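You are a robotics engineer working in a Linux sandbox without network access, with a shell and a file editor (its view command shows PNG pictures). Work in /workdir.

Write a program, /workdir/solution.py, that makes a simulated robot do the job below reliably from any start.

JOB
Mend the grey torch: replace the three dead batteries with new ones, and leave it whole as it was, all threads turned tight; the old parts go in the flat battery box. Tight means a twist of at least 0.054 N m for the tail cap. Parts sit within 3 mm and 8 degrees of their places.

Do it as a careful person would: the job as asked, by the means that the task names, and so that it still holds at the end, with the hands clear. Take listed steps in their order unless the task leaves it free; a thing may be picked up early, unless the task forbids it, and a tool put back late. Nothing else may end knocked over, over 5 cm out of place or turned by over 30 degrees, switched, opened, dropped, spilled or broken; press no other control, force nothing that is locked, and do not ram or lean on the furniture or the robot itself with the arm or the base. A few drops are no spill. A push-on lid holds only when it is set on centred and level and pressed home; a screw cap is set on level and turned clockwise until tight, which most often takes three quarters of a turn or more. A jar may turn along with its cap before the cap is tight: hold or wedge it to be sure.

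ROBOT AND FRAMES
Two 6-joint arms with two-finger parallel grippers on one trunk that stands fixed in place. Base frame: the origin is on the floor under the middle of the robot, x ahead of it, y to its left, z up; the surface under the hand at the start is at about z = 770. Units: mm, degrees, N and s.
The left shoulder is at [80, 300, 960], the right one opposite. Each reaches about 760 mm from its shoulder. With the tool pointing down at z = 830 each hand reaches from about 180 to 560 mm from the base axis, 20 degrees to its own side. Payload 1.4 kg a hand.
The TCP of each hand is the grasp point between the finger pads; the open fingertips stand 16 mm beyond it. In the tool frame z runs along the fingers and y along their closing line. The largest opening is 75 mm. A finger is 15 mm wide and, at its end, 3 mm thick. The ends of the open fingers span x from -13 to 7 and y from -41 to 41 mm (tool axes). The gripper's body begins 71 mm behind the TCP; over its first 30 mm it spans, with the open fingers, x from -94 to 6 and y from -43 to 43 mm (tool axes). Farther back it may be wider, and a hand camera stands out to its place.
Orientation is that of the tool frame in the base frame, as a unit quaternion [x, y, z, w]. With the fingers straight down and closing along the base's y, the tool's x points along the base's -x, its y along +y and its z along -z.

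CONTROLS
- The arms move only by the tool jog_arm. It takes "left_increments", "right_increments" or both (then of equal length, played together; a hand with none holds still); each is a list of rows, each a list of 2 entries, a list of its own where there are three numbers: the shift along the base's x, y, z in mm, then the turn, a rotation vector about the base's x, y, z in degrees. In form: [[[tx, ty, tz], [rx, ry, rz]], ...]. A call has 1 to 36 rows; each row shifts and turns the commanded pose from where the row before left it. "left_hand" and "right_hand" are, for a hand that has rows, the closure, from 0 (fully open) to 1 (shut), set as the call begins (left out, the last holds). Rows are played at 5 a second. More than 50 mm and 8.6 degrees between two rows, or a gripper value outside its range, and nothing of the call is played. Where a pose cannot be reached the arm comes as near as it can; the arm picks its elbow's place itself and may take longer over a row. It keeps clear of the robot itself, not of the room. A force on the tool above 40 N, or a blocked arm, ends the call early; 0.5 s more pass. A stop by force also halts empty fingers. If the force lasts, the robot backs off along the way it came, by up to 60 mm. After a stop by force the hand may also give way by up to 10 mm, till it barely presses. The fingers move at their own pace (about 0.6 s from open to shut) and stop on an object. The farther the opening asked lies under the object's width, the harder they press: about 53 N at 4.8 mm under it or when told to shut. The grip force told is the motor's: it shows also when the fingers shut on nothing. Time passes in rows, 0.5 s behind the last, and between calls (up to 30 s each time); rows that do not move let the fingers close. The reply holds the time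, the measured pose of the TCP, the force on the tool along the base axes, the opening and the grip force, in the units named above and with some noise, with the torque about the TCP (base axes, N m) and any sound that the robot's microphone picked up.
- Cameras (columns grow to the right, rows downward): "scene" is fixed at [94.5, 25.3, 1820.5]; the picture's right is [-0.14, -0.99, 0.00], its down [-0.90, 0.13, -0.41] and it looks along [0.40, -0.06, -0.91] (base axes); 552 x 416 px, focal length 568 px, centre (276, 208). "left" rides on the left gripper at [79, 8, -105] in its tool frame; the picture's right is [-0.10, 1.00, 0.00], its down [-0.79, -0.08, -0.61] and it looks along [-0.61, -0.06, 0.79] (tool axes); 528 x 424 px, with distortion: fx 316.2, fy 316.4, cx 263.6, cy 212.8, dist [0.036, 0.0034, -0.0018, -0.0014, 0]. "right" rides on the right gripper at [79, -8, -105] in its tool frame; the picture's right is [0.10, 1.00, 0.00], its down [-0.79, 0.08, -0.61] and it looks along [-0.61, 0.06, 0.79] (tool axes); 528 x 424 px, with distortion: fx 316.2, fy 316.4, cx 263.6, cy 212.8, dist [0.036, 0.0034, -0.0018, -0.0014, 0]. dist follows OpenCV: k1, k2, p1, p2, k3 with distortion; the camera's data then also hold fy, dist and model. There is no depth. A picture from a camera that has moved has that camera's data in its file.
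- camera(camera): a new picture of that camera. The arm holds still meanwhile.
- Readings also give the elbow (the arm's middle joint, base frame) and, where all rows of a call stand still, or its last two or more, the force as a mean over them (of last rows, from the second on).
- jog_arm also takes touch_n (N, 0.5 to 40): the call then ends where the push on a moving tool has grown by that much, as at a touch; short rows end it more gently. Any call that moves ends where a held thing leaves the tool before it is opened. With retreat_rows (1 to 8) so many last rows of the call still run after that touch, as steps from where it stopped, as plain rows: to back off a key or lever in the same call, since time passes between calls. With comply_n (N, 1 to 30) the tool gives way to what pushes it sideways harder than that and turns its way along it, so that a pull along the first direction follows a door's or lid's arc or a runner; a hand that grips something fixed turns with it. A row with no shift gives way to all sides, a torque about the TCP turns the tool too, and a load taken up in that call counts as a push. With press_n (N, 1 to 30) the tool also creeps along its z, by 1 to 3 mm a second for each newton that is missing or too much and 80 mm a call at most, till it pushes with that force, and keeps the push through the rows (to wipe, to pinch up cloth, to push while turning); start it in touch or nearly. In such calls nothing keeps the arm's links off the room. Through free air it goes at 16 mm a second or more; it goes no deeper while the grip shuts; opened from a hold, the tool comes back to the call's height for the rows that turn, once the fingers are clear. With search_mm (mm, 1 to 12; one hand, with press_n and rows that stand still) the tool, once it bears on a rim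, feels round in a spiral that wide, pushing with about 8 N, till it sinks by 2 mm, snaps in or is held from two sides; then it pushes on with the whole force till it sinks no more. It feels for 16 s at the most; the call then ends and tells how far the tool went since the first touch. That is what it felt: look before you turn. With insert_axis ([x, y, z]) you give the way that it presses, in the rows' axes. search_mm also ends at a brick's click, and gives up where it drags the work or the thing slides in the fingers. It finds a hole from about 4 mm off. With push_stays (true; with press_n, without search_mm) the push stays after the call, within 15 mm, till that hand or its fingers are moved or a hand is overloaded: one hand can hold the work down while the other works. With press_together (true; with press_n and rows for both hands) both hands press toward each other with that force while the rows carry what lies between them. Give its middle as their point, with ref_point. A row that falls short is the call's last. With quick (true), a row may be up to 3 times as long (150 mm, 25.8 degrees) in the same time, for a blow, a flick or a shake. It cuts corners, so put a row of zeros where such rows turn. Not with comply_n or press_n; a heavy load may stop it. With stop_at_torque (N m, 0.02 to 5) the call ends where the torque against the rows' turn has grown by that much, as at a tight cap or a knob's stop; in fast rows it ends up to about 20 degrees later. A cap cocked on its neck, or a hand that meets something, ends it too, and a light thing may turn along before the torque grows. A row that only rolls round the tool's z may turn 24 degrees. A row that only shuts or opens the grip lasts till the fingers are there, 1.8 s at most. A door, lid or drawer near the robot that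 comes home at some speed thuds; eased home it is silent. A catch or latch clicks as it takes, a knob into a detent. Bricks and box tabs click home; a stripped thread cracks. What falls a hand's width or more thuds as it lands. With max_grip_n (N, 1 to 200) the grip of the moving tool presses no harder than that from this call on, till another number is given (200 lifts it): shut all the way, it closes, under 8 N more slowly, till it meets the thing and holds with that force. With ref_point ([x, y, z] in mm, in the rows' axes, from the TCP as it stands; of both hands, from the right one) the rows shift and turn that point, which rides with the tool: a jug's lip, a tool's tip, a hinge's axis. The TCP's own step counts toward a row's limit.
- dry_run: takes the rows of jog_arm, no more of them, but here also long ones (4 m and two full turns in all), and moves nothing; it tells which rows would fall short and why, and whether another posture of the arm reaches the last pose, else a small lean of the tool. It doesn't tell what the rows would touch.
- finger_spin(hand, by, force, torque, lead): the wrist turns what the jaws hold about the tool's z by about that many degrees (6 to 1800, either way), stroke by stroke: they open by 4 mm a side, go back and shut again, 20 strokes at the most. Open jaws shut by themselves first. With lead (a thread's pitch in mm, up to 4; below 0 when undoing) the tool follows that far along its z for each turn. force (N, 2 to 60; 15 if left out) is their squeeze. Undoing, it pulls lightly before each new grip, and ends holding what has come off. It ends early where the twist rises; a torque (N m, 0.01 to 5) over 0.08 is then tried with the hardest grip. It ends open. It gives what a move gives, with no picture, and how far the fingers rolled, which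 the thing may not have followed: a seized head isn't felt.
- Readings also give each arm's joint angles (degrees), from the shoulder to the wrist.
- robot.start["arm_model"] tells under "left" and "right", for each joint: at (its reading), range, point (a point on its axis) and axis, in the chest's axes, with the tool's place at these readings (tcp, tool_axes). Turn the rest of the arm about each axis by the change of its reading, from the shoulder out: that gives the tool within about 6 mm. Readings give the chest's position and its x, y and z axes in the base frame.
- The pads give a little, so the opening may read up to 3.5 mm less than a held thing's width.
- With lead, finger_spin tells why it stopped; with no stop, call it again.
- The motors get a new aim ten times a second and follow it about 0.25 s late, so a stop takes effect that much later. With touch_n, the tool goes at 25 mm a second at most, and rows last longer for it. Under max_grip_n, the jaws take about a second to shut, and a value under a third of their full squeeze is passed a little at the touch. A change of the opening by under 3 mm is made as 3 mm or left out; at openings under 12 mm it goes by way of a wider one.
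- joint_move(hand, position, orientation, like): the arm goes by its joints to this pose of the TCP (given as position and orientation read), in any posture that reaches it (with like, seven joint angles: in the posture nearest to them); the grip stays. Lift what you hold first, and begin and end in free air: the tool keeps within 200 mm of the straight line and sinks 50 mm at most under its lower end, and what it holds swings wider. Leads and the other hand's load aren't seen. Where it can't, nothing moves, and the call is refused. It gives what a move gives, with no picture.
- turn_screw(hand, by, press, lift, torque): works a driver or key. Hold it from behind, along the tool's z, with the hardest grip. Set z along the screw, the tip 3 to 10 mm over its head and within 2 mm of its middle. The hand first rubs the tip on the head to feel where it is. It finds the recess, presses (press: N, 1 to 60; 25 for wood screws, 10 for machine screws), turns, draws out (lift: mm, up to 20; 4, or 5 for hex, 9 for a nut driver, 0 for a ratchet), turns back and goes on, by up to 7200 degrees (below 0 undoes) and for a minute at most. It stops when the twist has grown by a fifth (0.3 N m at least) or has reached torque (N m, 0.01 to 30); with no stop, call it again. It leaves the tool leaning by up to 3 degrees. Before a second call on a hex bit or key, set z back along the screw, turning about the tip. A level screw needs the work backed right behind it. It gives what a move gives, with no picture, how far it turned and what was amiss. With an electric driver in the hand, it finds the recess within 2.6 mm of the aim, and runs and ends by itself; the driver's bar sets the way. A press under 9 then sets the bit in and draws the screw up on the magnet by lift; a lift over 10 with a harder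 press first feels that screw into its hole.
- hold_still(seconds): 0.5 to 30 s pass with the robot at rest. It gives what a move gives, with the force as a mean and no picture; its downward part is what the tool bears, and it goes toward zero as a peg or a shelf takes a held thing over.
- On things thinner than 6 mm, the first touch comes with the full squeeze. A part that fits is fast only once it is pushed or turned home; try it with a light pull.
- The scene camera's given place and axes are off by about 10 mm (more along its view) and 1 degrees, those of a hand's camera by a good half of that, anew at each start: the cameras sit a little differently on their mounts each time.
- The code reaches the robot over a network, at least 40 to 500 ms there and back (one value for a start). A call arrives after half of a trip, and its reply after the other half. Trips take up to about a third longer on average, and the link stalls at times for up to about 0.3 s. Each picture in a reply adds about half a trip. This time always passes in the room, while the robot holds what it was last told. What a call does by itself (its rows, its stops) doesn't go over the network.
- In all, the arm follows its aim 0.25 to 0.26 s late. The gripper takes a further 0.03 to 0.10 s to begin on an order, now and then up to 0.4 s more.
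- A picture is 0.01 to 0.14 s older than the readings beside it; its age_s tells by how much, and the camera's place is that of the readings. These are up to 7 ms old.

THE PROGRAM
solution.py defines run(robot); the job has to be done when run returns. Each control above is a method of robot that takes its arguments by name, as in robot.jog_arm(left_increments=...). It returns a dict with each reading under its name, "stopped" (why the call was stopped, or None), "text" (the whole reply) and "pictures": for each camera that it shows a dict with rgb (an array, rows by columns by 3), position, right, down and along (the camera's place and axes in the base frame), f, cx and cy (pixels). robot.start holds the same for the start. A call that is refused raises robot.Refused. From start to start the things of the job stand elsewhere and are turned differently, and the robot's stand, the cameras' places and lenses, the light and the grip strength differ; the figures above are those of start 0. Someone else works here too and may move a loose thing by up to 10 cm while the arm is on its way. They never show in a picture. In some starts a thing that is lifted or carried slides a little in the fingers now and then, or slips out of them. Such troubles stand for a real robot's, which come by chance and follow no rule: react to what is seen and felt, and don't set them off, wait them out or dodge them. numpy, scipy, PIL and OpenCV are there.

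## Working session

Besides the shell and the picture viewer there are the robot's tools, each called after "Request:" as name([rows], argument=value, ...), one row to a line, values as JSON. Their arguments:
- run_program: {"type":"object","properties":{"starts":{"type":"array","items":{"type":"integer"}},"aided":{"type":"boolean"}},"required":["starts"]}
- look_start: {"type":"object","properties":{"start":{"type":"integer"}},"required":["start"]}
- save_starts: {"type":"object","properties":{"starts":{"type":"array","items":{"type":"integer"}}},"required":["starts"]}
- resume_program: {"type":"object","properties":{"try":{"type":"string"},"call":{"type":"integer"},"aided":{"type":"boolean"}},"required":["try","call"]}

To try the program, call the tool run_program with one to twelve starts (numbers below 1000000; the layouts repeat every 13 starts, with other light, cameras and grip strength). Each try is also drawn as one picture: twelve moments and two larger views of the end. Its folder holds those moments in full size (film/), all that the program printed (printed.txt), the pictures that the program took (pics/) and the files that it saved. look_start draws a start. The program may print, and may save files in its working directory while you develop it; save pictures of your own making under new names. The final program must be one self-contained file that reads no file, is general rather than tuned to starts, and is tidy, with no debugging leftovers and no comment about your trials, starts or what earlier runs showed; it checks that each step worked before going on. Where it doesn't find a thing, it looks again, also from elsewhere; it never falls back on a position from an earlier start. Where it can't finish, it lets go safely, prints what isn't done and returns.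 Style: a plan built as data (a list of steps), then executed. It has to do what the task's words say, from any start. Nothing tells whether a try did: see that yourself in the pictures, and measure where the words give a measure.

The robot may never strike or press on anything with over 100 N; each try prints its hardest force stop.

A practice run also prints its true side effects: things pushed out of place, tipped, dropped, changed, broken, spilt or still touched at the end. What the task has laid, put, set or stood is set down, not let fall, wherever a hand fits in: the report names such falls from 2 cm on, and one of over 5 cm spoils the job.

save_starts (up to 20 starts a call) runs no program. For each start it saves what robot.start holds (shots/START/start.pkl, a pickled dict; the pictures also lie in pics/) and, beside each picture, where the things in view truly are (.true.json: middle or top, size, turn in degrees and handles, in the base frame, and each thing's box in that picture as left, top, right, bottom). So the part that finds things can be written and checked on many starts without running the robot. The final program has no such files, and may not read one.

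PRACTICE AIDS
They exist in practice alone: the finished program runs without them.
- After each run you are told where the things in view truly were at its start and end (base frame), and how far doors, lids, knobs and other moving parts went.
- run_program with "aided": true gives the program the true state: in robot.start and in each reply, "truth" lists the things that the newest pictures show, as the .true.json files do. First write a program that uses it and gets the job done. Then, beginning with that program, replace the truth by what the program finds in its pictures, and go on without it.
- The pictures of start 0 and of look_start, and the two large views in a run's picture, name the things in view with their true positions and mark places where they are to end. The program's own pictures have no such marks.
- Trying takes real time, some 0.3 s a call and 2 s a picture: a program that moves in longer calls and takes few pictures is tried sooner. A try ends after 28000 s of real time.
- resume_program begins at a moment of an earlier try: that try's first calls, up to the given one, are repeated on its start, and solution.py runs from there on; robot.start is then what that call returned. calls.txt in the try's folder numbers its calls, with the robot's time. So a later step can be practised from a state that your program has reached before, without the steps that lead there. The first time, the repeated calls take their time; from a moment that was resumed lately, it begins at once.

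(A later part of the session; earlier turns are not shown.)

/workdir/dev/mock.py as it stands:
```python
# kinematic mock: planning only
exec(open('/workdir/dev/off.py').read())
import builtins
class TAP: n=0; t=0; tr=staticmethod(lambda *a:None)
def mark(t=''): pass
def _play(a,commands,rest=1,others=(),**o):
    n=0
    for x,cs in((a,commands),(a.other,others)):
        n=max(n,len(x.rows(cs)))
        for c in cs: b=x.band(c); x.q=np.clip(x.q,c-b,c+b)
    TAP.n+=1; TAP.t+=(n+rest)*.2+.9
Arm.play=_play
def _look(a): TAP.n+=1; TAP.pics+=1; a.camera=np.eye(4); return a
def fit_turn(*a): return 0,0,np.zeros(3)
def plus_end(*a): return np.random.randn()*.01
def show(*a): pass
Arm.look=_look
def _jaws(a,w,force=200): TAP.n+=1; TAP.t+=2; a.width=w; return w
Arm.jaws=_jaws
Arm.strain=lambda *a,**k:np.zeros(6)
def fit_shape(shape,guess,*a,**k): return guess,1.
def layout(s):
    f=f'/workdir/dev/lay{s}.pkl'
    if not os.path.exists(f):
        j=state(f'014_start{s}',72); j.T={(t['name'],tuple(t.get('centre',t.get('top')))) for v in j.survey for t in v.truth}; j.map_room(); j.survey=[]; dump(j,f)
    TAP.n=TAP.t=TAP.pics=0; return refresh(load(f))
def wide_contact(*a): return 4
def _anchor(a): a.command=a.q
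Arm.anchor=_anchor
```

```bash
cd /workdir; cp -r src src_049b; cat src/64_handling.py src/62_motion.py src/80_plan.py src/55_things.py
```

```text
    # -- finding things

    def look_at(self, arm, target, way, distance):
        """A picture of a place, taken as nearly along a given way as may be."""
        def eye(across, along, roll, far):
            gaze = np.stack([across, along, -np.ones_like(roll)], -1)
            return back(frame(target, gaze, heading(roll)), far) @ inv(GAZE)

        def lay_out(*values):
            tool = eye(*values)
            height = carry(tool, TIP * EZ)[:, 2] - self.room.top
            return (angle((tool @ GAZE)[:, :3, 2], way) / 8 + np.abs(values[3] - distance) / 50
                    + shortfall(height, distance - 170, distance - 165)), [{arm: tool}]

        goal = eye(*self.choose([(-1, 1.5), (-1.2, 1.2), (-150, 150), (distance, distance + 90)],
                                lay_out, None, None, "look"))
        self.make_way(arm.other, goal, back(goal, -80))
        self.travel(arm, goal)
        return arm.look()

    def scan(self, arm, target, distance=310):
        """Pictures of a part of the table from three sides."""
        if arm.load is None and arm.width < 70:
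            arm.jaws(75)
        target = np.r_[target[:2], self.room.top]
        outward = azimuth(target - arm.pivots[0])
        return [self.look_at(arm, target, heading(outward + side, -68), distance)
                for side in (-85, 0, 85)]

    def fit_resting(self, thing, guess, views, spread=4.0):
        upright = abs(guess[2, 2]) > 0.7
        about = frame(guess[:3, 3], EZ, guess[:3, 0 if upright else 2])
        turns = [0.3, 0.3, 0] if upright else [0, 1, spread]
        return fit_shape(thing.shape, guess, [spread, spread, 1.5] + turns, views, about)

    def spot(self, thing, views):
        """Search pictures for a resting thing, and note its place if it is there."""
        allowed = (MAP[..., 0] > self.room.edge) & self.room.before_card(MAP)
        for each in self.things:
            if each is not thing and each.holder is None:
                allowed &= norm((MAP - each.at[:3, 3])[..., :2]) > 9
        shape, top, guesses = thing.shape, self.room.top, []
        length = shape.high - shape.low
        if shape in (TORCH_SHAPE, CAP_SHAPE):
            guesses = [(back(where, shape.high), match) for where, match
                       in sightings(views, power_symbol, (9, 9), top + length, allowed, 3)]
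        for where, match in sightings(views, thing.likeness, (length, 2 * shape.radius),
                                      top + shape.radius, allowed, 2):
            guesses += [(back(frame(where[:3, 3], way * where[:3, 0], EZ),
                              (shape.low + shape.high) / 2), match) for way in (1, -1)]
        fits = [self.fit_resting(thing, guess, views) for guess, match in guesses if match > 0.2]
        print("  spot", thing.name, [round(float(m), 2) for _, m in guesses], [(w[:3, 3].round(), round(float(s), 2)) for w, s in fits])  #D
        axis = EZ if thing.at is None else thing.at[:3, 2]
        where, strength = max(fits, key=lambda fit: fit[1] + 0.1 * fit[0][:3, 2] @ axis,
                              default=(None, 0))
        found = strength > (CELL_FOUND if shape in (DEAD_SHAPE, FRESH_SHAPE) else FOUND)
        if found:
            thing.seen_at(where)
        return found

    def find(self, thing):
        """Look for a resting thing where it was last, and then all over the table."""
        places = [] if thing.at is None else [thing.at[:2, 3]]
        for place in places + [(380, 200), (400, 20), (400, -160), (400, 370)]:
            arm = max(self.arms, key=lambda arm: arm.sign * place[1] + 200 * (arm.load is None))
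            if self.spot(thing, self.scan(arm, place)):
                thing.doubt = 360
                return
        raise Lost(thing)

    def fit_held(self, thing, guess, views):
        """One picture tells the distance poorly, so the likeliest place on the ray is taken."""
        lengthwise, tool = np.abs(thing.grip[:3, 2]), thing.holder.at
        own = views[0].side == thing.holder.side
        shifts = np.hypot([2, 1, 1.5] if own else 2.5, 3.5 * lengthwise * (1 - EY))
        turns = [1, 3, 1] * (1 - lengthwise)
        pivot, sags = back(tool, -8), (0, 10, 20) if own and thing.grasp is BY_BARREL else (0,)
        where, strength = max((fit_shape(thing.shape, pivot @ spin(sag * EY) @ inv(pivot) @ guess,
                                         np.r_[shifts, turns], views, pivot) for sag in sags),
                              key=lambda fit: fit[1])
        ray = unit(where[:3, 3] - views[0].camera[:3, 3])
        way, miss = np.array([ray, (where - guess)[:3, 3]]) @ tool[:3, :3] / shifts
        return moved(where, -ray * (way @ miss) / (way @ way)), strength

    def measure(self, thing, view, needed=True):
        """Correct a thing's pose from a picture in which it should be about where expected.
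        Returns how strongly it shows there."""
        if thing.holder is None:
            fit, guess, least = self.fit_resting, thing.at, FOUND * 0.8
        else:
            fit, guess, least = self.fit_held, thing.holder.at @ thing.squared(), FOUND / 2
        turned, doubt, shift = 0, 0, np.zeros(3)
        if thing.shape.fins:
            turned, doubt, shift = fit_turn(thing.shape, guess, np.hypot(thing.doubt, 5), view)
        where, strength = moved(guess, shift) @ twirl(turned), 1
        own = thing.holder is not None and thing.holder.side == view.side
        if not (own and thing.grasp is BY_ENDS):   # that grasp leaves nothing else in doubt
            where, strength = fit(thing, where, [view])
        print("  measure", TAP.n, view.side[0], thing.name, gap(where, thing.at).round(1), round(float(strength), 2), *([f"turn {turned:.0f}+-{doubt:.0f} err", TAP.phase(where)] if doubt else []))  #D
        if strength > least:
            thing.seen_at(where)
            thing.doubt = doubt
            if thing.holder is not None:
                thing.grip = thing.sighted if own else thing.grip @ twirl(turned)
        elif needed:
            raise Lost(thing)
        return strength * (strength > least)

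    def measure_both(self, *points):
        """Find how a point of the left hand's load stands to one of the right hand's load.
        Each camera counts for little along its own line of sight. Returns the last picture."""
        def places():
            return np.array([carry(arm.load.at, point) for arm, point in zip(self.arms, points)])

        spans, weights = [np.subtract(*places())], [np.eye(3) / 3 ** 2]
        for view in self.left.look(), self.right.look():
            strength = min([self.measure(arm.load, view, needed=False) for arm in self.arms])
            if strength:
                rays, blur = unit(places() - view.camera[:3, 3]), max(0.6, 0.2 / strength ** 2)
                spans.append(np.subtract(*places()))
                weights.append(inv(blur ** 2 * np.eye(3) + 3 ** 2 * rays.T @ rays))
        span = inv(sum(weights)) @ sum(map(np.dot, weights, spans))
        work = self.right.load
        print("  both", *[(s @ work.at[:3, :3]).round(1) for s in spans + [span]])  #D
        work.seen_at(moved(work.at, np.subtract(*places()) - span))
        return view

    # -- taking and leaving things

    def close_in(self, arm, thing, goal, within, distances=(55, 30, 0)):
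        """Bring the open fingers around a thing by sight; goal() is the pose for that.
        Returns the last picture."""
        self.travel(arm, back(goal(), distances[0]))
        self.measure(thing, arm.look())
        for here, there in zip(distances, distances[1:]):
            arm.settle(back(goal(), here), 6 if there else 4)
            arm.go(back(goal(), there), 3, pace=10)
            view = arm.look()
            self.measure(thing, view)
        arm.settle(goal(), within)
        return view

    def grip(self, arm, thing, grasp):
        if abs(arm.jaws(0, grasp.force) - grasp.width) > 3:
            print("  grip", arm.width)  #D
            arm.jaws(grasp.opening)
            arm.back_off(40)
            raise Trouble(f"the {arm.side} hand got no proper hold of the {thing.name}")
        print("  grip", TAP.n, thing.name, arm.width)  #D
        thing.grasp = grasp

    def pick(self, arm, thing, grasp, cost=no_cost):
        """Lift a resting thing. cost(where, tool) tells which grips are to be preferred."""
        def lay_out(swivel, share):
            tool = aim(thing.at, grasp.grip(share), swivel)
            return (cost(thing.at, tool) + angle((tool + tool @ GAZE)[:, :3, 2], -EZ) / 40
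                    + tips_above(table, tool, grasp.opening),
                    [{arm: each} for each in (tool, back(tool, 55), raised(tool, 40))])

        table = min(self.room.top, thing.at[2, 3] - thing.shape.radius)
        swivel, share = self.choose([(-180, 180), (0, 1)], lay_out, grasp.opening, [thing],
                                    f"pick up the {thing.name}")

        def goal():
            return aim(thing.at, grasp.grip(share), swivel)

        self.make_way(arm.other, goal(), back(goal(), 70))
        arm.jaws(grasp.opening)
        self.close_in(arm, thing, goal, grasp.within)
        self.grip(arm, thing, grasp)
        if grasp is BY_MIDDLE and arm.width < grasp.width - 0.25:   # only the very tips have it
            arm.jaws(grasp.width + 6)
            thing.place = raised(thing.place, -1.5)
            arm.settle(goal(), grasp.within)
            self.grip(arm, thing, grasp)
        thing.pass_to(arm)
        arm.go(raised(arm.at, 40), pace=6)

    def put_down(self, arm, cost=no_cost):
        """Set an arm's load, if any, on bare table. cost(where) tells which spots are best."""
        def lay_out(x, y, rise, bearing, swivel, share):
            where = placed(x, y, height, bearing, 90 * upright)
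            tool = aim(raised(where, np.maximum(rise, 0)), thing.grip, swivel)
            later = aim(where, thing.usual.grip(share), swivel * upright)
            return (cost(where) + self.crowding(thing, where) + 5 * np.abs(tool[:, 2, 1])
                    + tips_above(self.room.top - 2, tool, arm.width + 12) + np.maximum(rise, 0),
                    [{arm: each} for each in (tool, back(tool, 55), raised(tool, 40))]
                    + [{thing.taker: later}, {thing.taker: back(later, 55)}])

        thing = arm.load
        if thing is None:
            return
        upright = thing.usual in UPRIGHT and bool(thing.grip[2, 2] < -0.3)
        height = self.room.top + (-thing.shape.low if upright else thing.shape.radius)
        x, y, rise, bearing, swivel, _ = self.choose(
            [(self.room.edge, 520), (-220, 420), (-20, 10), (-180, 180),
             (-180, 180) if upright else (-12, 12), (0, 1)],
            lay_out, thing.usual.opening, [thing], f"set down the {thing.name}")
        where = placed(x, y, height + max(rise, 0), bearing, 90 * upright)
        self.set_down(arm, aim(where, thing.grip, swivel))

    def crowding(self, thing, where):
        """A cost for leaving a thing near others, or where it may roll off the table."""
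        balls = place_balls(where, thing.shape.balls)
        gaps = [(self.room.leeway(balls[..., :3]) - balls[..., 3]).min(-1)]
        gaps += [ball_gap(balls, place_balls(each.at, each.shape.balls)) - 8
                 for each in self.things if each is not thing and each.holder is None]
        brink = np.maximum(self.room.edge + 110 - where[:, 0, 3], 0) / 60
        return shortfall(np.min(gaps, 0), 8, 40) + brink + np.abs(where[:, 1, 2])

    def set_down(self, arm, goal):
        """Lower the load to the tool pose goal. The fingers first fence it in till it is still."""
        thing = arm.load
        self.make_way(arm.other, goal, back(goal, 70))
        self.travel(arm, raised(goal, 35))
        where = goal @ thing.grip
        self.check_grip(arm)
        goal = where @ inv(thing.grip)
        arm.go(raised(goal, 5), 1.5, pace=8)
        arm.settle(raised(goal, 0.5), 0.8, tries=5)
        thing.pass_to(None)
        width = arm.width
        arm.jaws(width + 5)
        arm.play([], 6)
        arm.jaws(min(width + 16, 75))
        arm.back_off(50)
        self.measure(thing, arm.look())

    def check_grip(self, arm):
        """Look how the load lies in the fingers."""
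        self.measure(arm.load, arm.look(), needed=False)

    def meet(self, thing, poses, what, cost=no_cost, slope=(-70, 70), tilts=(0,)):
        """Take a held thing to where the other hand can work on it, also after some tilts.

        poses(where, swivel, share) lists the poses that this hand has to take if the thing is
        at where. swivel and share are free to choose; the best ones are returned."""
        def holding(x, y, z, bearing, elevation, swivel, tilt=0):
            return aim(placed(x, y, z, bearing, elevation + tilt), thing.grip, swivel)

        def lay_out(*values):
            tools = [holding(*values[:6], tilt) for tilt in tilts]
            moments = [{arm: tool, arm.other: other} for tool in tools
                       for other in poses(tool @ thing.grip, *values[6:])]
            (tool, other), where = moments[0].values(), tools[0] @ thing.grip
            moments += [{arm: each[arm], arm.other: back(each[arm.other], 55)}
                        for each in (moments[0], moments[len(moments) // len(tilts) - 1])]
            backhanded = 6 * np.maximum(arm.other.sign * other[:, 1, 2], 0)
            return (self.room.peril(where[:, :3, 3]) + backhanded + cost(where, other),
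                    moments + [{arm: back(tool, 45)}])

        arm = thing.holder
        ranges = [(max(self.room.edge, 220), 440), (-120, 140), (850, 1000), (-180, 180), slope,
                  (-100, 100), (-180, 180), (0, 1)]
        try:
            values = self.choose(ranges, lay_out, 45, [each.load for each in self.arms], what)
        except OutOfReach:
            if thing.grasp is thing.usual:     # it has shifted in the fingers, and is taken afresh
                self.put_down(arm)
            raise
        tool = holding(*values[:6])
        self.make_way(arm.other, tool)
        self.travel(arm, tool)
        arm.settle(tool, 2)
        self.check_grip(arm)
        return values[6:]

    def hand_over(self, thing, grasp, cost=no_cost):
        def poses(where, swivel, share):
            return [aim(where, grasp.grip(share), swivel)]

        def cramped(where, tool):
            room = finger_gap((tool, grasp.width, grasp.opening),
                              (where @ inv(thing.grip), giver.width, giver.width + 20))
            return cost(where, tool) + np.maximum(3 - room, 0) ** 2 / 2

        giver, taker = thing.holder, thing.holder.other
        choice = self.meet(thing, poses, f"hand over the {thing.name}", cramped)
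        taker.jaws(grasp.opening)
        self.close_in(taker, thing, lambda: poses(thing.at, *choice)[0], grasp.within)
        self.grip(taker, thing, grasp)
        thing.pass_to(taker)
        self.let_go(giver)

    def let_go(self, arm):
        """Leave a thing to the other hand."""
< truncated lines 287-359 >
...s, postures.values()):
            for part in (body, tips) if np.ndim(q) > 1 else ():
                gaps.append((self.room.distance(part[..., :3]) - part[..., 3]).min(-1))
                gaps += [ball_gap(part, np.vstack(resting)) - recoil] if resting else []
                if part is body or touched is None:
                    gaps.append((part[..., 2] - part[..., 3]).min(-1) - self.room.top)
        if len(balls) == 2:
            pairs = list(itertools.product(*balls))
            gaps += [ball_gap(*pair) for pair in (pairs if touched is None else pairs[:3])]
            gaps.append(ball_gap(*(body[..., :7, :] for body, _ in balls)) - FOREARMS_APART)
        return np.min(gaps, 0)

    def choose(self, ranges, lay_out, width, touched, what):
        """The values within ranges that suit best.

        lay_out(*values) gives, for many values at once, a cost and a list of moments, each
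        a dict of tool poses by arm. All moments have to be in reach and clear."""
        def rate(values):
            cost, moments = lay_out(*values.T)
            moments = [{arm: arm.inverse(tool) for arm, tool in each.items()} for each in moments]
            margin = np.min([np.minimum(arm.margin(q), WRIST_SWING - np.abs(q[:, 4] - 90))
                             for each in moments for arm, q in each.items()], 0)
            way = sum(norm(q - arm.q) for arm, q in moments[0].items())
            cost = cost + shortfall(margin, 3, 14) + way / 300
            total = np.full(len(values), np.inf)
            for batch in np.array_split(np.argsort(cost), len(values) // 100):
                if cost[batch[0]] < np.sort(total)[9]:
                    room = np.min([self.clearance({arm: q[batch] for arm, q in each.items()},
                                                  width, touched) for each in moments], 0)
                    total[batch] = cost[batch] + shortfall(room, 1, 16)
            return total

        (low, high), random = np.array(ranges, float).T, self.random
        values = random.uniform(low, high, (min(200 * 3 ** len(ranges), 12000), len(ranges)))
        for scatter in (0.08, 0.05, 0.025, 0.012, 0):
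            total = rate(values)
            best = values[np.argsort(total)[:10]]
            nearby = best + scatter * (high - low) * random.normal(size=(40,) + best.shape)
            values = np.clip(np.vstack([best, *nearby]), low, high)
        print("  choose", what, best[0], round(total.min(), 2))  #D
        globals()["WHY"] = lambda v=best[0]: explain(self, lay_out, v, width, touched)  #D
        if total.min() >= UNFIT:
            WHY()  #D
            raise OutOfReach(f"there is no room or reach to {what}")
        return best[0]

    def travel(self, arm, goal):
        """Go to a pose through free air, by way of other postures where need be."""
        def route(*stops):
            stops = [start, *stops, end]
            return np.array([q for a, b in zip(stops, stops[1:]) for q in [a] + arm.swing(b, a)])

        def mouth_up(path):
            tools = arm.forward(path)
            axes = (tools @ arm.load.grip)[:, :3, 2]
            lifts = np.maximum(angle(axes, EZ) - 86, 0)[:, None] * unit(np.cross(axes, EZ))
            return arm.inverse(pose(tools[:, :3, 3], turn(lifts) @ tools[:, :3, :3]))

        def is_free(path, ample):
            path = np.linspace(path[:-1], path[1:], 3, axis=1).reshape(-1, 6)
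            room = self.clearance({arm: path, arm.other: arm.other.true_q})
            way = np.r_[0, np.cumsum(norm(np.diff(path, axis=0)))]
            needed = np.minimum(room[0] + 0.7 * way, room[-1] + 0.7 * (way[-1] - way))
            return (room + 2 > np.minimum(needed, ample)).all() and arm.margin(path).min() > -3

        start, end, random = arm.true_q, arm.solve(goal), self.random
        escapes = [[arm.inverse(moved(back(tool, away), [0, arm.sign * aside, rise]))
                    for away, aside, rise in grid([0, 40], [0, 50], [0, 40, 90])]
                   for tool in (arm.at, goal)]
        paths = [route()] + [route(*stops) for stops in itertools.product(*escapes)]
        for scatter in np.linspace(8, 30, 500):
            middle = random.normal(random.dirichlet([1, 1, 1]) @ [start, end, HOME], scatter)
            paths.append(route(random.choice(escapes[0]), middle, random.choice(escapes[1])))
        paths.sort(key=len)
        spills = arm.load is not None and arm.load.spills
        path = next((path for ample in (22, 6) for path in (map(mouth_up, paths) if spills else paths)
                     if is_free(path, ample)), None)
        if path is None:
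            print("    way", start.round(), end.round(), self.clearance({arm: route(), arm.other: arm.other.true_q}).round())  #D
            raise Trouble(f"the {arm.side} hand finds no free way")
        arm.follow(path[1:], 3)

    def make_way(self, arm, *goals):
        """Take an arm out of the way of the other one, which is to take the given poses."""
        def gaps(q):
            mine = np.concatenate(arm.balls(q, arm.width, arm.load), -2)
            return np.array([ball_gap(balls, busy.reshape(-1, 4)) for balls in mine])

        busy = np.hstack(arm.other.balls(arm.other.inverse(np.array(goals)), 50, arm.other.load))
        if gaps(arm.true_q[None]) > 45:
            return
        if arm.load is None:
            return self.travel(arm, arm.forward(HOME))

        def aside(x, y, z, yaw):
            return pose(np.stack([x, y, z], -1), turn(np.multiply.outer(yaw, EZ)) @ arm.at[:3, :3])

        def lay_out(*values):
            tool = aside(*values)
            return (shortfall(gaps(arm.inverse(tool)), 45, 60) + self.room.peril(tool[:, :3, 3])
                    + norm(tool[:, :3, 3] - arm.at[:3, 3]) / 200), [{arm: tool}]

        self.travel(arm, aside(*self.choose([(200, 480), (-350, 350), (850, 980), (-60, 60)],
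                                            lay_out, None, None, "make way")))

    def tilt_together(self, about, degrees):
        """Turn both hands as one, so that the z axis of the pose about rises, and back again."""
        left, right = self.arms
        middle, start, relative = pose(about[:3, 3]), right.at, inv(right.at) @ left.at
        for share in 0.33, 0.67, 1, 0.67, 0.33, 0:
            tilt = spin(share * degrees * unit(np.cross(about[:3, 2], EZ)))
            goal = middle @ tilt @ inv(middle) @ start
            path = right.line([goal], 4)
            left.play(left.leading(left.solve(right.forward(path) @ relative)), 2,
                      right.leading(path))
            print("  tilt", TAP.n, gap(inv(right.at) @ left.at, relative))  #D
            left.settle(right.at @ relative, 2.5)

    def press(self, force, point, rows=3):
        """Have the left hand push on what the right one holds, and that one push back."""
        left, right = (np.linspace(arm.command, arm.q + arm.bias
                                   + arm.strain(arm.true_q, arm.sign * force, point), rows + 1)[1:]
                       for arm in self.arms)
        self.left.play(left, 2, right)

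    def relax(self):
        self.press(np.zeros(3), np.zeros(3), 1)


# ---------------------------------------------------------------- the plan

def make_plan(job):
    """The steps: what each is called, what it does and, for those that must not be done
    twice, how to tell that it is done although it ended in trouble."""
    def loose(thing, wanted=True):
        return lambda: (thing in job.things) == wanted

    plan = [("calibrate the arms", job.calibrate, None),
            ("find the torch and the new cells", job.take_stock, None),
            ("take the torch", job.take_torch, None),
            ("unscrew the tail cap", job.unscrew_cap, loose(job.cap)),
            ("set the tail cap aside", job.park_cap, None),
            ("take out the carrier", job.take_out_carrier, loose(job.carrier))]
    for number, (dead, fresh) in enumerate(zip(job.dead, job.fresh), 1):
        plan += [(f"pull out dead cell {number}", partial(job.pull_cell, dead), loose(dead)),
                 (f"lay dead cell {number} aside", partial(job.put_down, job.left), None),
                 (f"fetch new cell {number}", partial(job.fetch_cell, fresh), None),
                 (f"put in new cell {number}", partial(job.put_in_cell, fresh), None)]
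    plan += [("put the carrier back", job.put_carrier_back, None),
             ("screw the tail cap tight", job.screw_cap, None),
             ("free the right hand", job.take_tail, None),
             ("find the flat battery box", job.find_box, None)]
    for number, (dead, berth) in enumerate(zip(job.dead, BERTHS), 1):
        plan += [(f"box dead cell {number}", partial(job.box_cell, dead, berth), loose(dead, False))]
    return plan + [("stand the torch up in its place", job.stand_torch, None),
                   ("take the hands clear", job.clear_hands, None)]


def carry_out(job, name, action, is_done):
    """Try a step again and again, and sort things out in between. Tells whether it worked."""
    trouble = None
    for _ in range(8):
        try:
            if trouble is not None:
                job.recover(trouble)
            if is_done is None or not is_done():
                action()
            mark(name)  #D
            return True
        except (Trouble, ValueError) as error:
            trouble = error
            print(f"{name}: {trouble}")
            print("  TROUBLE", TAP.n, [f.name for f in traceback.extract_tb(error.__traceback__)])  #D
    return False


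def run(robot):
    job = Job(robot)
    plan = make_plan(job)
    while plan and carry_out(job, *plan[0]):
        plan.pop(0)
    if plan:
        job.missing.clear()
        carry_out(job, "let go", job.clear_hands, None)
        print("Not done:", "; ".join(name for name, _, _ in plan))
    else:
        print("The torch is mended, and its dead cells are in the flat battery box.")
# ---------------------------------------------------------------- the things of the job

class Thing:
    """A loose part. Its z axis points to the torch's tail, or to a cell's plus end.

    likeness tells how to spot it. It is always set down so that the arm taker can lift it
    again with the grasp usual."""

    def __init__(self, name, shape, likeness, taker, usual):
        self.name, self.shape, self.likeness = name, shape, likeness
        self.taker, self.usual = taker, usual
        self.place = None                  # its pose, while it rests
        self.holder = self.grasp = None    # the arm that holds it, and how
        self.grip = None                   # its pose in that arm's tool,
        self.sighted = None                # and the same as the other hand last saw it
        self.doubt = 360                   # how far it may be turned about its axis unseen
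        self.spills = False                # whether its z axis must never point down

    @property
    def at(self):
        return self.place if self.holder is None else self.holder.at @ self.sighted

    def seen_at(self, where):
        self.place = where
        if self.holder is not None:
            self.sighted = inv(self.holder.at) @ where

    def squared(self):
        """Its grip, centred and squared as the fingers make it."""
        axis = self.grip[:3, 2]
        axis = axis * (EY if abs(axis[1]) > 0.7 else 1 - EY)
        return frame(self.grip[:3, 3] * (1 - EY), axis, self.grip[:3, 0])

    def pass_to(self, arm):
        """Note that an arm, or none, holds it from now on."""
        self.place = self.at
        if self.holder is not None:
            self.holder.load = None
        self.holder = arm
        if arm is not None:
            arm.load, arm.held_width, self.grip = self, arm.width, inv(arm.at) @ self.place
            self.grip = self.sighted = self.squared()
        self.doubt = np.hypot(self.doubt, 12)


class Grasp:
    """A way to hold a round thing, at any turn about its axis.

    The point of the axis at the height along lies depth beyond the TCP. At a pitch of 0 the
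    axis points along the tool's x, and at 90 to the wrist; pitches holds the ranges allowed."""

    def __init__(self, along, depth, pitches, opening, width, force, within=0.8):
        self.along, self.depth, self.pitches = along, depth, np.array(pitches, float)
        self.opening, self.width, self.force, self.within = opening, width, force, within

    def pitch(self, share):
        index, rest = np.divmod(np.minimum(share, 0.999) * len(self.pitches), 1)
        low, high = self.pitches[np.int_(index)].T
        return low + rest * (high - low)

    def grip(self, share):
        """The thing's pose in the tool; share (0 to 1) picks one of the pitches."""
        return back(frame([-0.4, 0, self.depth], heading(0, -self.pitch(share)), EY), self.along)


class EndGrasp(Grasp):
    """A grasp with a finger on each end."""

    def grip(self, share):
        return frame([-1.5, 0, self.depth], heading(self.pitch(share)), EZ)


class EitherWay(Grasp):
    """A grasp for a thing whose ends are alike: along counts toward the camera's side."""

    def grip(self, share):
        return back(super().grip(share), -2 * self.along * (self.pitch(share) > 90))


def twirl(degrees):
    return spin(np.multiply.outer(degrees, EZ))


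def placed(x, y, z, bearing, elevation):
    """A round thing's pose, given by its place and the heading of its axis."""
    place = np.stack(np.broadcast_arrays(x, y, z), -1)
    return frame(place, heading(bearing, elevation), heading(bearing + 90))


def aim(where, grip, swivel):
    """The tool's pose for a grip on a round thing. The swivel about the thing's axis is
    counted from where the fingers point down or, at an upright thing, ahead."""
    around = frame(where[..., :3, 3], where[..., :3, 2],
                   np.where(np.abs(where[..., 2:3, 2]) > 0.95, EX, -EZ))
    return around @ twirl(swivel - azimuth(grip[..., 2, :3] + 0.2 * grip[..., 0, :3])) @ inv(grip)


def facing(grip):
    """The same grip on a round thing, but with its x axis toward the wrist."""
    return frame(grip[..., :3, 3], grip[..., :3, 2], -EZ)


def raised(a, height):
    return pose(np.multiply.outer(height, EZ)) @ a


END_OVER_END = spin(180 * EX)
BY_TAIL = Grasp(43, 0, [(40, 95)], 56, 27.5, 45, within=1)
BY_BARREL = Grasp(10, 7, [(-8, -8)], 50, 27.5, 50, within=1)
BY_CAP = Grasp(3.5, TIP, [(90, 90)], 46, 27.5, 30)
BY_ENDS = EndGrasp(0, 7, [(90, 90), (-90, -90)], 72, 52.8, 45)
BY_WAIST = Grasp(6, 6.5, [(180, 180)], 42, 20.5, 45, within=1)
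FOR_TURNING = EitherWay(6, 6.5, [(0, 0), (180, 180)], 42, 20.5, 45, within=1)
BY_TOP = Grasp(8, 13.5, [(25, 37), (143, 155)], 28, 9.4, 30)
BY_MIDDLE = Grasp(-7, 13.6, [(0, 0), (180, 180)], 24, 9, 50)
BY_NEAR_END = EitherWay(12, 13.5, [(20, 30), (200, 210)], 24, 9.4, 30)
BY_FAR_END = EitherWay(-12, 13.5, [(12, 26), (192, 206)], 24, 9.4, 30)
FROM_SLOT = Grasp(0, 15, [(0, 0), (180, 180)], 15, 8.6, 200)
UPRIGHT = (BY_TAIL, BY_CAP)                # the grasps for things that stand
```

```bash
cd /workdir; sed -n 280,350p src/64_handling.py; sed -n 1,16p src/62_motion.py; cat dev/t16.py; cat dev/all.py
```

```text
        self.close_in(taker, thing, lambda: poses(thing.at, *choice)[0], grasp.within)
        self.grip(taker, thing, grasp)
        thing.pass_to(taker)
        self.let_go(giver)

    def let_go(self, arm):
        """Leave a thing to the other hand."""
        self.relax()
        arm.jaws(min(arm.width + 20, 75))
        arm.back_off(45)

    def bring_near(self, thing, arm):
        """Lift a thing in whatever way it allows, and set it down where it is easy to take."""
        def cost(where, tool):
            return 6 * (inv(tool) @ where)[:, 2, 2] * (usual in UPRIGHT)

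        shape, usual = thing.shape, thing.usual
        anyhow = Grasp((shape.low + shape.high) / 2, TIP - shape.radius / 2, [(-180, 180)],
                       usual.opening, usual.width, usual.force)
        for helper in arm, arm.other:
            self.put_down(helper)
            with suppress(OutOfReach):
                self.pick(helper, thing, anyhow, cost)
                return self.put_down(helper)

    def hold(self, arm, thing, grasp, cost=no_cost):
        """See to it that an arm has a thing in a certain grasp."""
        if arm.load is thing and thing.grasp is grasp:
            return
        self.put_down(arm)
        if thing.holder is not None:
            return self.hand_over(thing, grasp, cost)
        try:
            self.pick(arm, thing, grasp, cost)
        except OutOfReach:
            self.bring_near(thing, arm)
            raise

    def recover(self, trouble):
        """Part the hands, and look for what has slipped from them or is not where it was."""
        for arm in self.arms:
            arm.anchor()
        if self.room is None:
            return
        if isinstance(trouble, Lost) and trouble.thing in self.things and not trouble.thing.holder:
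            self.missing.add(trouble.thing)
        self.left.held_width = self.right.held_width = 0
        self.relax()
        for arm in self.arms:
            if arm.load is not None and arm.width < 4:
                self.missing.add(arm.load)
                arm.load.pass_to(None)
        for arm in sorted(self.arms, key=lambda arm: arm.load is not None):
            if arm.load is None:
                arm.jaws(min(arm.width + 6, 75))
            if self.clearance({arm: arm.true_q[None], arm.other: arm.other.true_q}) < 12:
                if arm.load is not None and arm.other.load is None:
                    arm.go(raised(arm.at, 40), pace=8)
                else:
                    arm.back_off(45)
        for arm in self.arms:
            if arm.load is not None and arm.width < arm.load.grasp.width - 5:
                self.put_down(arm)
            arm.held_width = arm.width
        for thing in list(self.missing):
            self.find(thing)
            self.missing.remove(thing)


    # -- keeping clear

    def clearance(self, postures, width=None, touched=None):
        """The room left around arms in the given postures, many at once. With touched, a list
        of things that are worked on, the fingers may meet those, the table and each other."""
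        balls = [arm.balls(q, arm.width if width is None or arm.load else width, arm.load)
                 for arm, q in postures.items()]
        resting = [place_balls(thing.at, thing.shape.balls) for thing in self.things
                   if thing.holder is None and thing not in (touched or [])]
        gaps, recoil = [], 10 * (touched is not None and len(balls) == 2)
        for (body, tips), q in zip(balls, postures.values()):
            for part in (body, tips) if np.ndim(q) > 1 else ():
                gaps.append((self.room.distance(part[..., :3]) - part[..., 3]).min(-1))
                gaps += [ball_gap(part, np.vstack(resting)) - recoil] if resting else []
                if part is body or touched is None:
                    gaps.append((part[..., 2] - part[..., 3]).min(-1) - self.room.top)
exec(open('/workdir/dev/mock.py').read())
def _grip(s,a,t,g): a.jaws(g.width); t.grasp=g
Body.grip=_grip
def _feel(s,site,edge,stages):
    p=[12,0,-20] if stages[-1]==ENTERING[-1] else [12,0,-2] if stages is CAPPING else [0,0,0]
    s.left.go(dipped(s.right.load.at@site,p,0)@inv(edge),pace=3)
Job.feel_in=_feel
Job.push=lambda *a:None
Job.stands_proud=lambda *a:np.zeros(2)
Job.measure_both=lambda s,*a:[a.look() for a in s.arms]
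TAP.rel=TAP.tr
def _free(s,f):
    for _ in f: s.relax()
    if f[0]==0: return False
    s.left.go(back(s.left.at,40)); return True
Job.comes_free=_free
def _tight(s):
    for p in s.strokes(-1): s.left.follow(p); s.let_go(s.left); return 500
Job.turn_tight=_tight
Room.find_box=lambda *a:True
_p=print
def print(*a,**k):
    if V_ or 'TROUBLE' in str(a[0]) or ':' in str(a[0]) or str(a[0]).startswith(('---','    ')): _p(*a,**k)
V_=os.environ.get('V')
for s in map(int,sys.argv[1:]):
    j=layout(s); j.torch.shape=TORCH_SHAPE; j.cap.shape=CAP_SHAPE; [setattr(d,'shape',DEAD_SHAPE) for d in j.dead]; t=time.time(); j.torch_place=j.torch.place=pose(np.array([p for n,p in j.T if n=='torch'][0])-[3,0,2.5]); j.things=[j.torch]+j.fresh; print('---',s,j.room.edge)
    j.room.box[:2,3]=np.array([p for n,p in j.T if n=='flat battery box'][0][:2])-[3,0]
    for c,p in zip(j.fresh,sorted([p for n,p in j.T if n=='new white battery'],key=lambda p:p[1])): c.place=pose(np.array(p)-[3,0,2.5]); c.shape=RACKED_SHAPE
    for st in make_plan(j)[2:]:
        if not carry_out(j,*st): _p('FAILED'); break
        if st[0]=='take out the carrier': j.carrier.sighted=j.carrier.grip=j.carrier.grip@twirl(s*60+30)
        print(st[0],round(TAP.t))
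    _p(round(time.time()-t,1),round(TAP.t),TAP.n,TAP.pics,'torch off',gap(j.torch.at,j.torch_place)[:3].round())
def main(j): whole(j)
```

```bash
cd /workdir; (timeout 550 python3 dev/t16.py 0 1 2 3 4 5 > /tmp/m1.txt 2>&1 &) ; timeout 550 python3 dev/t16.py 6 7 9 10 11 > /tmp/m2.txt 2>&1; sleep 45; cut -c1-220 /tmp/m1.txt | tail -30; cut -c1-220 /tmp/m2.txt | tail -30
```

```text
--- 0 324.0
Traceback (most recent call last):
  File "/workdir/dev/t16.py", line 30, in <module>
    if not carry_out(j,*st): _p('FAILED'); break
           ~~~~~~~~~^^^^^^^
  File "<string>", line 2498, in carry_out
  File "<string>", line 2121, in pull_cell
TypeError: plus_end() got an unexpected keyword argument 'in_slot'
--- 6 228.0
Traceback (most recent call last):
  File "/workdir/dev/t16.py", line 30, in <module>
    if not carry_out(j,*st): _p('FAILED'); break
           ~~~~~~~~~^^^^^^^
  File "<string>", line 2498, in carry_out
  File "<string>", line 2121, in pull_cell
TypeError: plus_end() got an unexpected keyword argument 'in_slot'
```

```bash
cd /workdir; cat dev/mock.py; grep -n "def plus_end" -A32 src/45_shapes.py; cat src/20_arm.py
```

```text
# kinematic mock: planning only
exec(open('/workdir/dev/off.py').read())
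import builtins
class TAP: n=0; t=0; tr=staticmethod(lambda *a:None)
def mark(t=''): pass
def _play(a,commands,rest=1,others=(),**o):
    n=0
    for x,cs in((a,commands),(a.other,others)):
        n=max(n,len(x.rows(cs)))
        for c in cs: b=x.band(c); x.q=np.clip(x.q,c-b,c+b)
    TAP.n+=1; TAP.t+=(n+rest)*.2+.9
Arm.play=_play
def _look(a): TAP.n+=1; TAP.pics+=1; a.camera=np.eye(4); return a
def fit_turn(*a): return 0,0,np.zeros(3)
def plus_end(*a): return np.random.randn()*.01
def show(*a): pass
Arm.look=_look
def _jaws(a,w,force=200): TAP.n+=1; TAP.t+=2; a.width=w; return w
Arm.jaws=_jaws
Arm.strain=lambda *a,**k:np.zeros(6)
def fit_shape(shape,guess,*a,**k): return guess,1.
def layout(s):
    f=f'/workdir/dev/lay{s}.pkl'
    if not os.path.exists(f):
        j=state(f'014_start{s}',72); j.T={(t['name'],tuple(t.get('centre',t.get('top')))) for v in j.survey for t in v.truth}; j.map_room(); j.survey=[]; dump(j,f)
    TAP.n=TAP.t=TAP.pics=0; return refresh(load(f))
def wide_contact(*a): return 4
def _anchor(a): a.command=a.q
Arm.anchor=_anchor
188:def plus_end(cell, view, in_slot=False):
189-    """Above 0 if the ring that is printed near a cell's plus end lies up the pose's z axis.
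190-    A cell in a slot is looked at more on its bare side, where the x axis points."""
191-    facing = azimuth(carry(inv(cell), view.camera[:3, 3])) * (0.7 if in_slot else 1)
192-    heights = np.outer([1, -1], np.arange(8, 15.5, 0.5))[..., None] + [-2.5, 0, 2.5]
193-    skin = 5.2 * heading(facing + np.arange(-36, 37, 6)) + heights[..., None, None] * EZ
194-    green = sample(view.tone[..., 1], view.project(carry(cell, skin)))
195-    steps = green[:, :, 1:2] - green[:, :, ::2]
196-    ring = np.percentile([steps.min(2), -steps.max(2)], 20, axis=-1).max((0, 2))
197-    print("  ring", ring)  #D
198-    return ring[0] - ring[1]
199-
200-
201-def wide_contact(end, view, reach):
202-    """How clearly the wide contact on the carrier's tail end shows, within reach of a pose."""
203-    square = frame(end[:3, 3], view.camera[:3, 3] - end[:3, 3], view.camera[:3, 0])
204-    middles = carry(square, grid(*[np.arange(-reach, reach + 0.1, 0.25)] * 2, [0]))
205-    ways = heading(np.r_[0:360:15]) @ end[:3, :3].T
206-    inner, outer = (sample(view.tone[..., 0], view.project(middles[:, None] + radius * ways))
207-                    for radius in (3, 8))
208-    return ((inner - outer).mean(1) / (inner.std(1) + outer.std(1) + 0.02)).max()
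209-
210-
211-def cross_section(shape, turns, distance):
212-    """What an eye out on the x axis sees across the carrier, for each of its turns: 0 for
213-    nothing, 1 to 3 for the fins, less a half for their rims, 4 for red and 5 for white."""
214-    parts = [(1.07 * (x + 1j * y), 4.8, 4 + (paint == "white"))
215-             for x, y, _, _, _, paint in shape.rods if paint]
216-    parts += [(out * np.exp(1j * np.radians(fin)), 0.55, number - 0.5 * (out == 11))
217-              for number, fin in enumerate(shape.fins, 1) for out in np.arange(0.5, 11.1, 0.5)]
218-    centres, radii, labels = map(np.array, zip(*parts))
219-    rays = np.exp(1j * np.arctan2(np.arange(-14, 14.1, 0.25), -distance))
220-    seen = (centres * np.exp(1j * np.radians(turns))[:, None, None] - distance) / rays[:, None]
# ---------------------------------------------------------------- the arms

JOINTS = [0, 1, 3, 4, 5, 6]                                # the third entry is no real joint
BAND = np.array([0.22, 0.2, 0.32, 0.42, 0.52, 0.5])         # lead that overcomes friction,
DRAG = np.array([0, 0.085, 0.09, 0.45, 0.3, 0])             # and more of it per N m of weight
WRIST = np.array([0, 0, 0, 1, 1, 1])
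SUBSETS = grid(*[(0, 1)] * 6)[1:]
BACKLASH = np.array([0.165, 0.05, 0.02, 0.02, 0.06, 0.05])
FLEX = np.array([0, 0.043, 0.033, 0.29, 0.89, 0])          # degrees per N m of weight
STIFFNESS = np.radians([80, 80, 80, 10, 10, 10])           # N m per degree
TIP = 16.0                                                 # from the TCP to the fingertips
WRIST_CENTRE = np.array([-44.0, 0, -166.2])                 # in the tool frame
STILL = [[0.0, 0.0, 0.0], [0.0, 0.0, 0.0]]
# Balls (x, y, z, radius) in the tool frame that fill the hand, and one finger at no opening.
HAND_BALLS = np.vstack([grid([-76, -44, -12], [-26, 26], [-89], [23]),
                        grid([-88, 0], [-38, 0, 38], [-77], [10]),
                        [[-44, 0, -125, 38], [-44, 0, -166, 45], [86, 0, -114, 38],
                         [35, 0, -115, 22]]])
FINGER_BALLS = np.array([[2, 1.5, 12.5, 3.5], [-5, 1.5, 12.5, 3.5], [2, 2.5, 3, 4], [-12, 2.5, 3, 4],
                         [1, 3.5, -8, 5], [-21, 3, -8, 5], [-1, 5, -21, 7], [-31, 4, -21, 7],
                         [-3, 9, -39, 11], [-43, 7, -39, 10], [-6, 12, -58, 14], [-58, 9, -58, 12]])


def finger_balls(width):
    finger = FINGER_BALLS + [0, width / 2, 0, 0]
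    return np.vstack([finger, finger * [1, -1, 1, 1]])


class Arm:
    """Kinematics, calibration and friction-aware motion of one arm."""

    def __init__(self, call, start, side):
        self.call, self.side, self.other = call, side, None
        self.sign = 1 if side == "left" else -1
        model, chest = start["arm_model"][side], np.array(start["chest position"])
        self.zero = np.array(model["at"])[JOINTS]
        self.limits = np.array(model["range"])[JOINTS].T
        self.pivots = np.array(model["point"])[JOINTS] + chest
        self.axes = unit(np.array(model["axis"])[JOINTS])
        self.twists = np.zeros((6, 4, 4))
        self.twists[:, :3, :3] = np.cross(np.eye(3), self.axes[:, None])
        self.twists[:, :3, 3] = np.cross(self.pivots, self.axes)
        self.tool = frame(model["tcp"] + chest, model["tool_axes"][2], model["tool_axes"][0])
        self.base = np.eye(4)              # from the readings' frame to the true one
        self.offset = np.zeros(6)          # true joint angles less the read ones
        self.roughness = np.ones(6)        # the friction band's width, against the usual one
        self.bias = np.zeros(6)            # the middle of that band
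        self.lash = np.zeros(6)            # the side on which the gears bear, -1 to 1
        self.q = np.array(start[side + "_joint angles"])[JOINTS]
        self.read(start)
        self.command = self.first_q = self.q
        self.read_mount = inv(self.forward(self.q)) @ camera_pose(start["pictures"][side])
        self.mount = self.read_mount
        self.ground = np.zeros(3, np.float32)      # the table top's tone in this camera
        self.load, self.held_width = None, 0       # the thing in the fingers, and their opening

    # -- kinematics

    def links(self, q):
        """How each link has moved from the model's pose; q may hold many postures."""
        change = np.radians(np.asarray(q) - self.zero)[..., None, None]
        links = (np.eye(4) + np.sin(change) * self.twists
                 + (1 - np.cos(change)) * (self.twists @ self.twists))
        total = self.base
        for joint in range(6):
            total = links[..., joint, :, :] = total @ links[..., joint, :, :]
        return links

    def forward(self, q):
        return self.links(q)[..., 5, :, :] @ self.tool

    def skeleton(self, q):
        """The tool's pose, and each joint's pivot and axis."""
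        links = self.links(q)
        pivots, axes = (np.einsum("...nij,nj->...ni", links[..., :3, :3], vectors)
                        for vectors in (self.pivots, self.axes))
        return links[..., 5, :, :] @ self.tool, pivots + links[..., :3, 3], axes

    def jacobian(self, q):
        tool, pivots, axes = self.skeleton(q)
        return tool, np.vstack([np.radians(np.cross(axes, tool[:3, 3] - pivots)).T, axes.T])

    def weight(self, q):
        """Rough torque of the arm's own weight on each joint."""
        tool, pivots, axes = self.skeleton(q)
        centres = np.vstack([(pivots[:-1] + pivots[1:]) / 2, carry(tool, [-44, 0, -100])])
        loads = -np.array([0, 15, 10, 4.4, 3.9, 6.9])[:, None] * EZ / 1000
        return np.array([np.cross(centres[j:] - pivots[j], loads[j:]).sum(0) @ axes[j]
                         for j in range(6)])

    def adjust(self, offset, seat):
        """Take joint offsets and the base's misplacement. The readings are zeroed on the
        TCP in the first pose, so there the wrist's offsets only turn the tool."""
        self.offset, self.base = offset.copy(), np.eye(4)
        wrist = gap(self.forward(self.first_q), self.forward(self.first_q + offset * WRIST))
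        foot = pose(self.pivots[0])
        self.base = moved(moved(foot, wrist[:3]), seat) @ inv(foot)

    def error(self, q, lash):
        return self.offset + FLEX * self.weight(q) - BACKLASH * lash

    @property
    def at(self):
        """The true pose of the tool."""
        return self.forward(self.true_q)

    @property
    def true_q(self):
        return self.q + self.error(self.q, self.lash)

    def rough_inverse(self, goal):
        """Closed form for a yaw joint, three pitch joints and two wrist axes that meet.
        Places in the arm's plane are complex numbers: height + i * radius."""
        tool, pivots, _ = self.skeleton(np.zeros(6))
        tool, goal = inv(self.base) @ tool, inv(self.base) @ goal
        pivots = np.vstack([carry(inv(self.base), pivots[:4]), carry(tool, WRIST_CENTRE)])
        shoulder, upper, fore, last = np.diff(pivots[:, 2] + 1j * pivots[:, 0])
        x, y, z = np.moveaxis(carry(goal, WRIST_CENTRE) - pivots[0], -1, 0)
        yaw = np.arctan2(y, x)
        r = turn(np.degrees(-yaw)[..., None] * EZ) @ goal[..., :3, :3] @ tool[:3, :3].T
        pitch = np.arctan2(-self.sign * r[..., 0, 1], -self.sign * r[..., 2, 1])
        roll = np.arctan2(-self.sign * r[..., 1, 0], self.sign * r[..., 1, 2])
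        span = z + 1j * np.hypot(x, y) - shoulder - last * np.exp(1j * pitch)
        bend = (abs(span) ** 2 - abs(upper) ** 2 - abs(fore) ** 2) / abs(2 * upper * fore)
        elbow = np.where(abs(bend) < 1, np.arccos(np.clip(bend, -1, 1)), 1 - bend)
        elbow = elbow - np.angle(fore / upper)
        lift = np.angle(span / (upper + fore * np.exp(1j * elbow)))
        return wrap(np.degrees(np.stack([-self.sign * yaw, lift, elbow, pitch - lift - elbow,
                                         np.arccos(np.clip(r[..., 1, 1], -1, 1)), roll], -1)))

    def inverse(self, goal):
        """The joint angles that give a pose, or each of many."""
        q = self.rough_inverse(goal)
        return q + np.clip(q - self.rough_inverse(self.forward(q)), -1, 1)

    def margin(self, q):
        """How far the nearest joint is from its end, or the elbow from being stretched."""
        read = q - self.offset
        return np.minimum(np.minimum(read - self.limits[0], self.limits[1] - read).min(-1),
                          q[..., 2] - 25)

    def solve(self, goal):
        q = self.inverse(goal)
        if np.min(self.margin(q)) < -3:
            raise Trouble(f"the {self.side} hand cannot reach that far")
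        return q

    def balls(self, q, width, load):
        """Balls that fill the arm and hand, and those of the fingers with their load."""
        tool, pivots, axes = self.skeleton(q)
        forearm = np.insert(np.linspace(pivots[..., 2, :], pivots[..., 3, :], 6, axis=-2), 3, 42, -1)
        motor = np.insert(pivots[..., 4:5, :] + 25 * self.sign * axes[..., 4:5, :], 3, 38, -1)
        tips = finger_balls(width)
        if load is not None:
            tips = np.vstack([tips, place_balls(load.grip, load.shape.balls)])
        return (np.concatenate([forearm, motor, place_balls(tool, HAND_BALLS)], -2),
                place_balls(tool, tips))

    # -- readings and motion

    def read(self, reply):
        """Take in a reply; the finer position reading sharpens the joint angles."""
        q = np.array(reply[self.side + "_joint angles"])[JOINTS]
        tool, jacobian = self.jacobian(q)
        shift, miss = jacobian[:3], carry(self.base, reply[self.side + "_position"]) - tool[:3, 3]
        q = q + shift.T @ np.linalg.solve(shift @ shift.T + 4 * np.eye(3), miss)
        self.lash = np.clip(self.lash + (q - self.q) / np.maximum(BACKLASH, 0.1), -1, 1)
        self.q = q
        self.width = reply[self.side + "_grip_width"]
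        self.force = np.array(reply[self.side + "_wrist_force"])
        self.moment = np.array(reply[self.side + "_moment"])

    def rows(self, commands):
        """The rows that lead through joint commands."""
        rows, last = [], self.forward(self.command)
        for command in commands:
            self.command = np.clip(command, self.limits[0] + 1, self.limits[1] - 1)
            tool = self.forward(self.command)
            step, last = gap(tool, last), tool
            parts = int(max(norm(step[:3]) / 45, norm(step[3:]) / 8.4)) + 1
            rows += [(step.reshape(2, 3) @ self.base[:3, :3] / parts).tolist()] * parts
        return rows

    def play(self, commands, rest=1, others=(), **options):
        """Run through joint commands; others are commands for the other arm meanwhile."""
        rows = {self: self.rows(commands)}
        if len(others):
            rows[self.other] = self.other.rows(others)
        count = max(map(len, rows.values())) + rest
        for first in range(0, count, 36):
            for arm in rows:
                padded = rows[arm] + [STILL] * (count - len(rows[arm]))
                options[arm.side + "_increments"] = padded[first:first + 36]
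            reply = self.call("jog_arm", **options)
            if reply["stopped"]:
                raise Trouble(reply["stopped"])
            if "out of reach" in reply["text"]:
                for arm in rows:
                    arm.anchor()
                break
        for arm in self, self.other:
            if arm.load is not None and arm.width < arm.held_width - 5:
                raise Trouble(f"the {arm.load.name} has slipped")

    def anchor(self):
        """Aim the arm at where it is: after a call that was cut short, its aim is not known."""
        self.command, tool = self.q, inv(self.base) @ self.forward(self.q)
        with suppress(Trouble):
            self.call("joint_move", hand=self.side, position=tool[:3, 3].tolist(),
                      orientation=Rotation.from_matrix(tool[:3, :3]).as_quat().tolist(),
                      like=np.insert(self.q, 2, 0).tolist())

    def strain(self, q, force, point):
        """The lead of the joints' commands with which the tool exerts a force at a point."""
        tool, jacobian = self.jacobian(q)
        moment = np.cross(point - tool[:3, 3], force) / 1000
        return jacobian.T @ np.r_[np.degrees(force) / 1000, moment] / STIFFNESS

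    def band(self, q):
        return self.roughness * (BAND + DRAG * np.abs(self.weight(q)))

    def leading(self, path):
        """Commands for a run through true joint angles: each joint is led by its friction."""
        commands, last, lean = [], self.true_q, np.zeros(6)
        for q in path:
            band = self.band(q)
            lean = np.clip(lean + 4 * (q - last) / band, -1, 1)
            self.bias = self.bias * np.exp(-norm(q - last) / 100)
            commands.append(q - self.error(q, self.lash) + self.bias + band * lean)
            last = q
        return commands

    def follow(self, path, rest=1):
        self.play(self.leading(path), rest)
        if len(path) and norm(gap(self.forward(path[-1]), self.at)) > 30:
            raise Trouble(f"the {self.side} hand fell short")

    def learn(self, before):
        """Correct the friction band from how the joints have come to rest in free air."""
        lag, motion, band = self.command - self.q - self.bias, self.q - before, self.band(self.q)
        slid = np.abs(motion) > 0.12
        way = np.sign(np.where(slid, motion, lag))
        surprise = (lag - way * band) * np.where(slid, lag * way > 0, np.abs(lag) > band)
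        self.bias = np.clip(self.bias + 0.45 * surprise, -1.5, 1.5)
        self.roughness = np.clip(self.roughness + 0.08 * way * surprise / band, 0.6, 1.6)

    def line(self, goals, pace=25.0):
        """True joint angles along the straight ways from pose to pose, pace mm apart."""
        tools = [self.at]
        for goal in goals:
            start, step = tools[-1], gap(goal, tools[-1])
            count = int(max(norm(step[:3]) / pace, norm(step[3:]) / min(7.5, pace))) + 1
            tools += [moved(start, step * share) for share in np.arange(1, count + 1) / count]
        return list(self.solve(np.array(tools[1:])))

    def swing(self, goal_q, start=None):
        """True joint angles along the straight way in joint space."""
        q = self.true_q if start is None else start
        count = int(norm((goal_q - q) * [1.3, 1.3, 1.3, 1, 1, 1]) / 7) + 1
        return list(np.linspace(q, goal_q, count + 1)[1:])

    def settle(self, goal, within, tries=10):
        """Creep up on a pose. Joints land a little at random, so few are moved at a time."""
        slack, learnt = max(1.3, within), (self.bias, self.roughness)
        scale = np.repeat([1 / within, 1 / slack], 3)
        for count in range(tries):
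            tool, jacobian = self.jacobian(self.true_q)
            miss, jacobian = gap(goal, tool) * scale, jacobian * scale[:, None]
            if norm(miss.reshape(2, 3)).max() < 1 + (count / 8) ** 2:
                return
            used = jacobian * SUBSETS[:, None]
            steps = np.linalg.solve(used.transpose(0, 2, 1) @ used + 0.02 / slack ** 2 * np.eye(6),
                                    (miss @ used)[..., None])[..., 0] * SUBSETS
            scatter = 0.1 ** 2 * (used ** 2).sum((1, 2))
            step = steps[(norm(miss - steps @ jacobian.T) ** 2 + scatter).argmin()]
            before = self.q
            self.play([self.q + self.bias + step + np.sign(step) * (self.band(self.q) - 0.08)])
            self.learn(before)
        print("  unsettled", TAP.n, gap(goal, self.at))  #D
        self.bias, self.roughness = learnt         # something other than friction holds the arm

    def go(self, goal, within=None, pace=25.0):
        self.follow(self.line([goal], pace), rest=2)
        if within:
            self.settle(goal, within)

    def go_on(self, goal):
        """Carry on a move in about the same way, without a jerk: the joints keep their lead."""
        self.play([self.command + q - self.true_q for q in self.line([goal], 2)], 2)

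    def back_off(self, distance):
        """Draw the hand straight back, as far as the joints allow."""
        path = self.inverse(back(self.at, np.linspace(0, distance, distance // 8 + 2)))
        self.follow(path[np.minimum.accumulate(self.margin(path)) > -3][1:], 2)

    def jaws(self, width, force=200):
        """Open the fingers to a width, or shut them with a force. Returns the opening."""
        self.play([], 2, max_grip_n=force, **{self.side + "_hand": 1 - width / 75})
        return self.width

    def look(self):
        picture = self.call("camera", camera=self.side)["pictures"][self.side]
        return View(picture, self)
```

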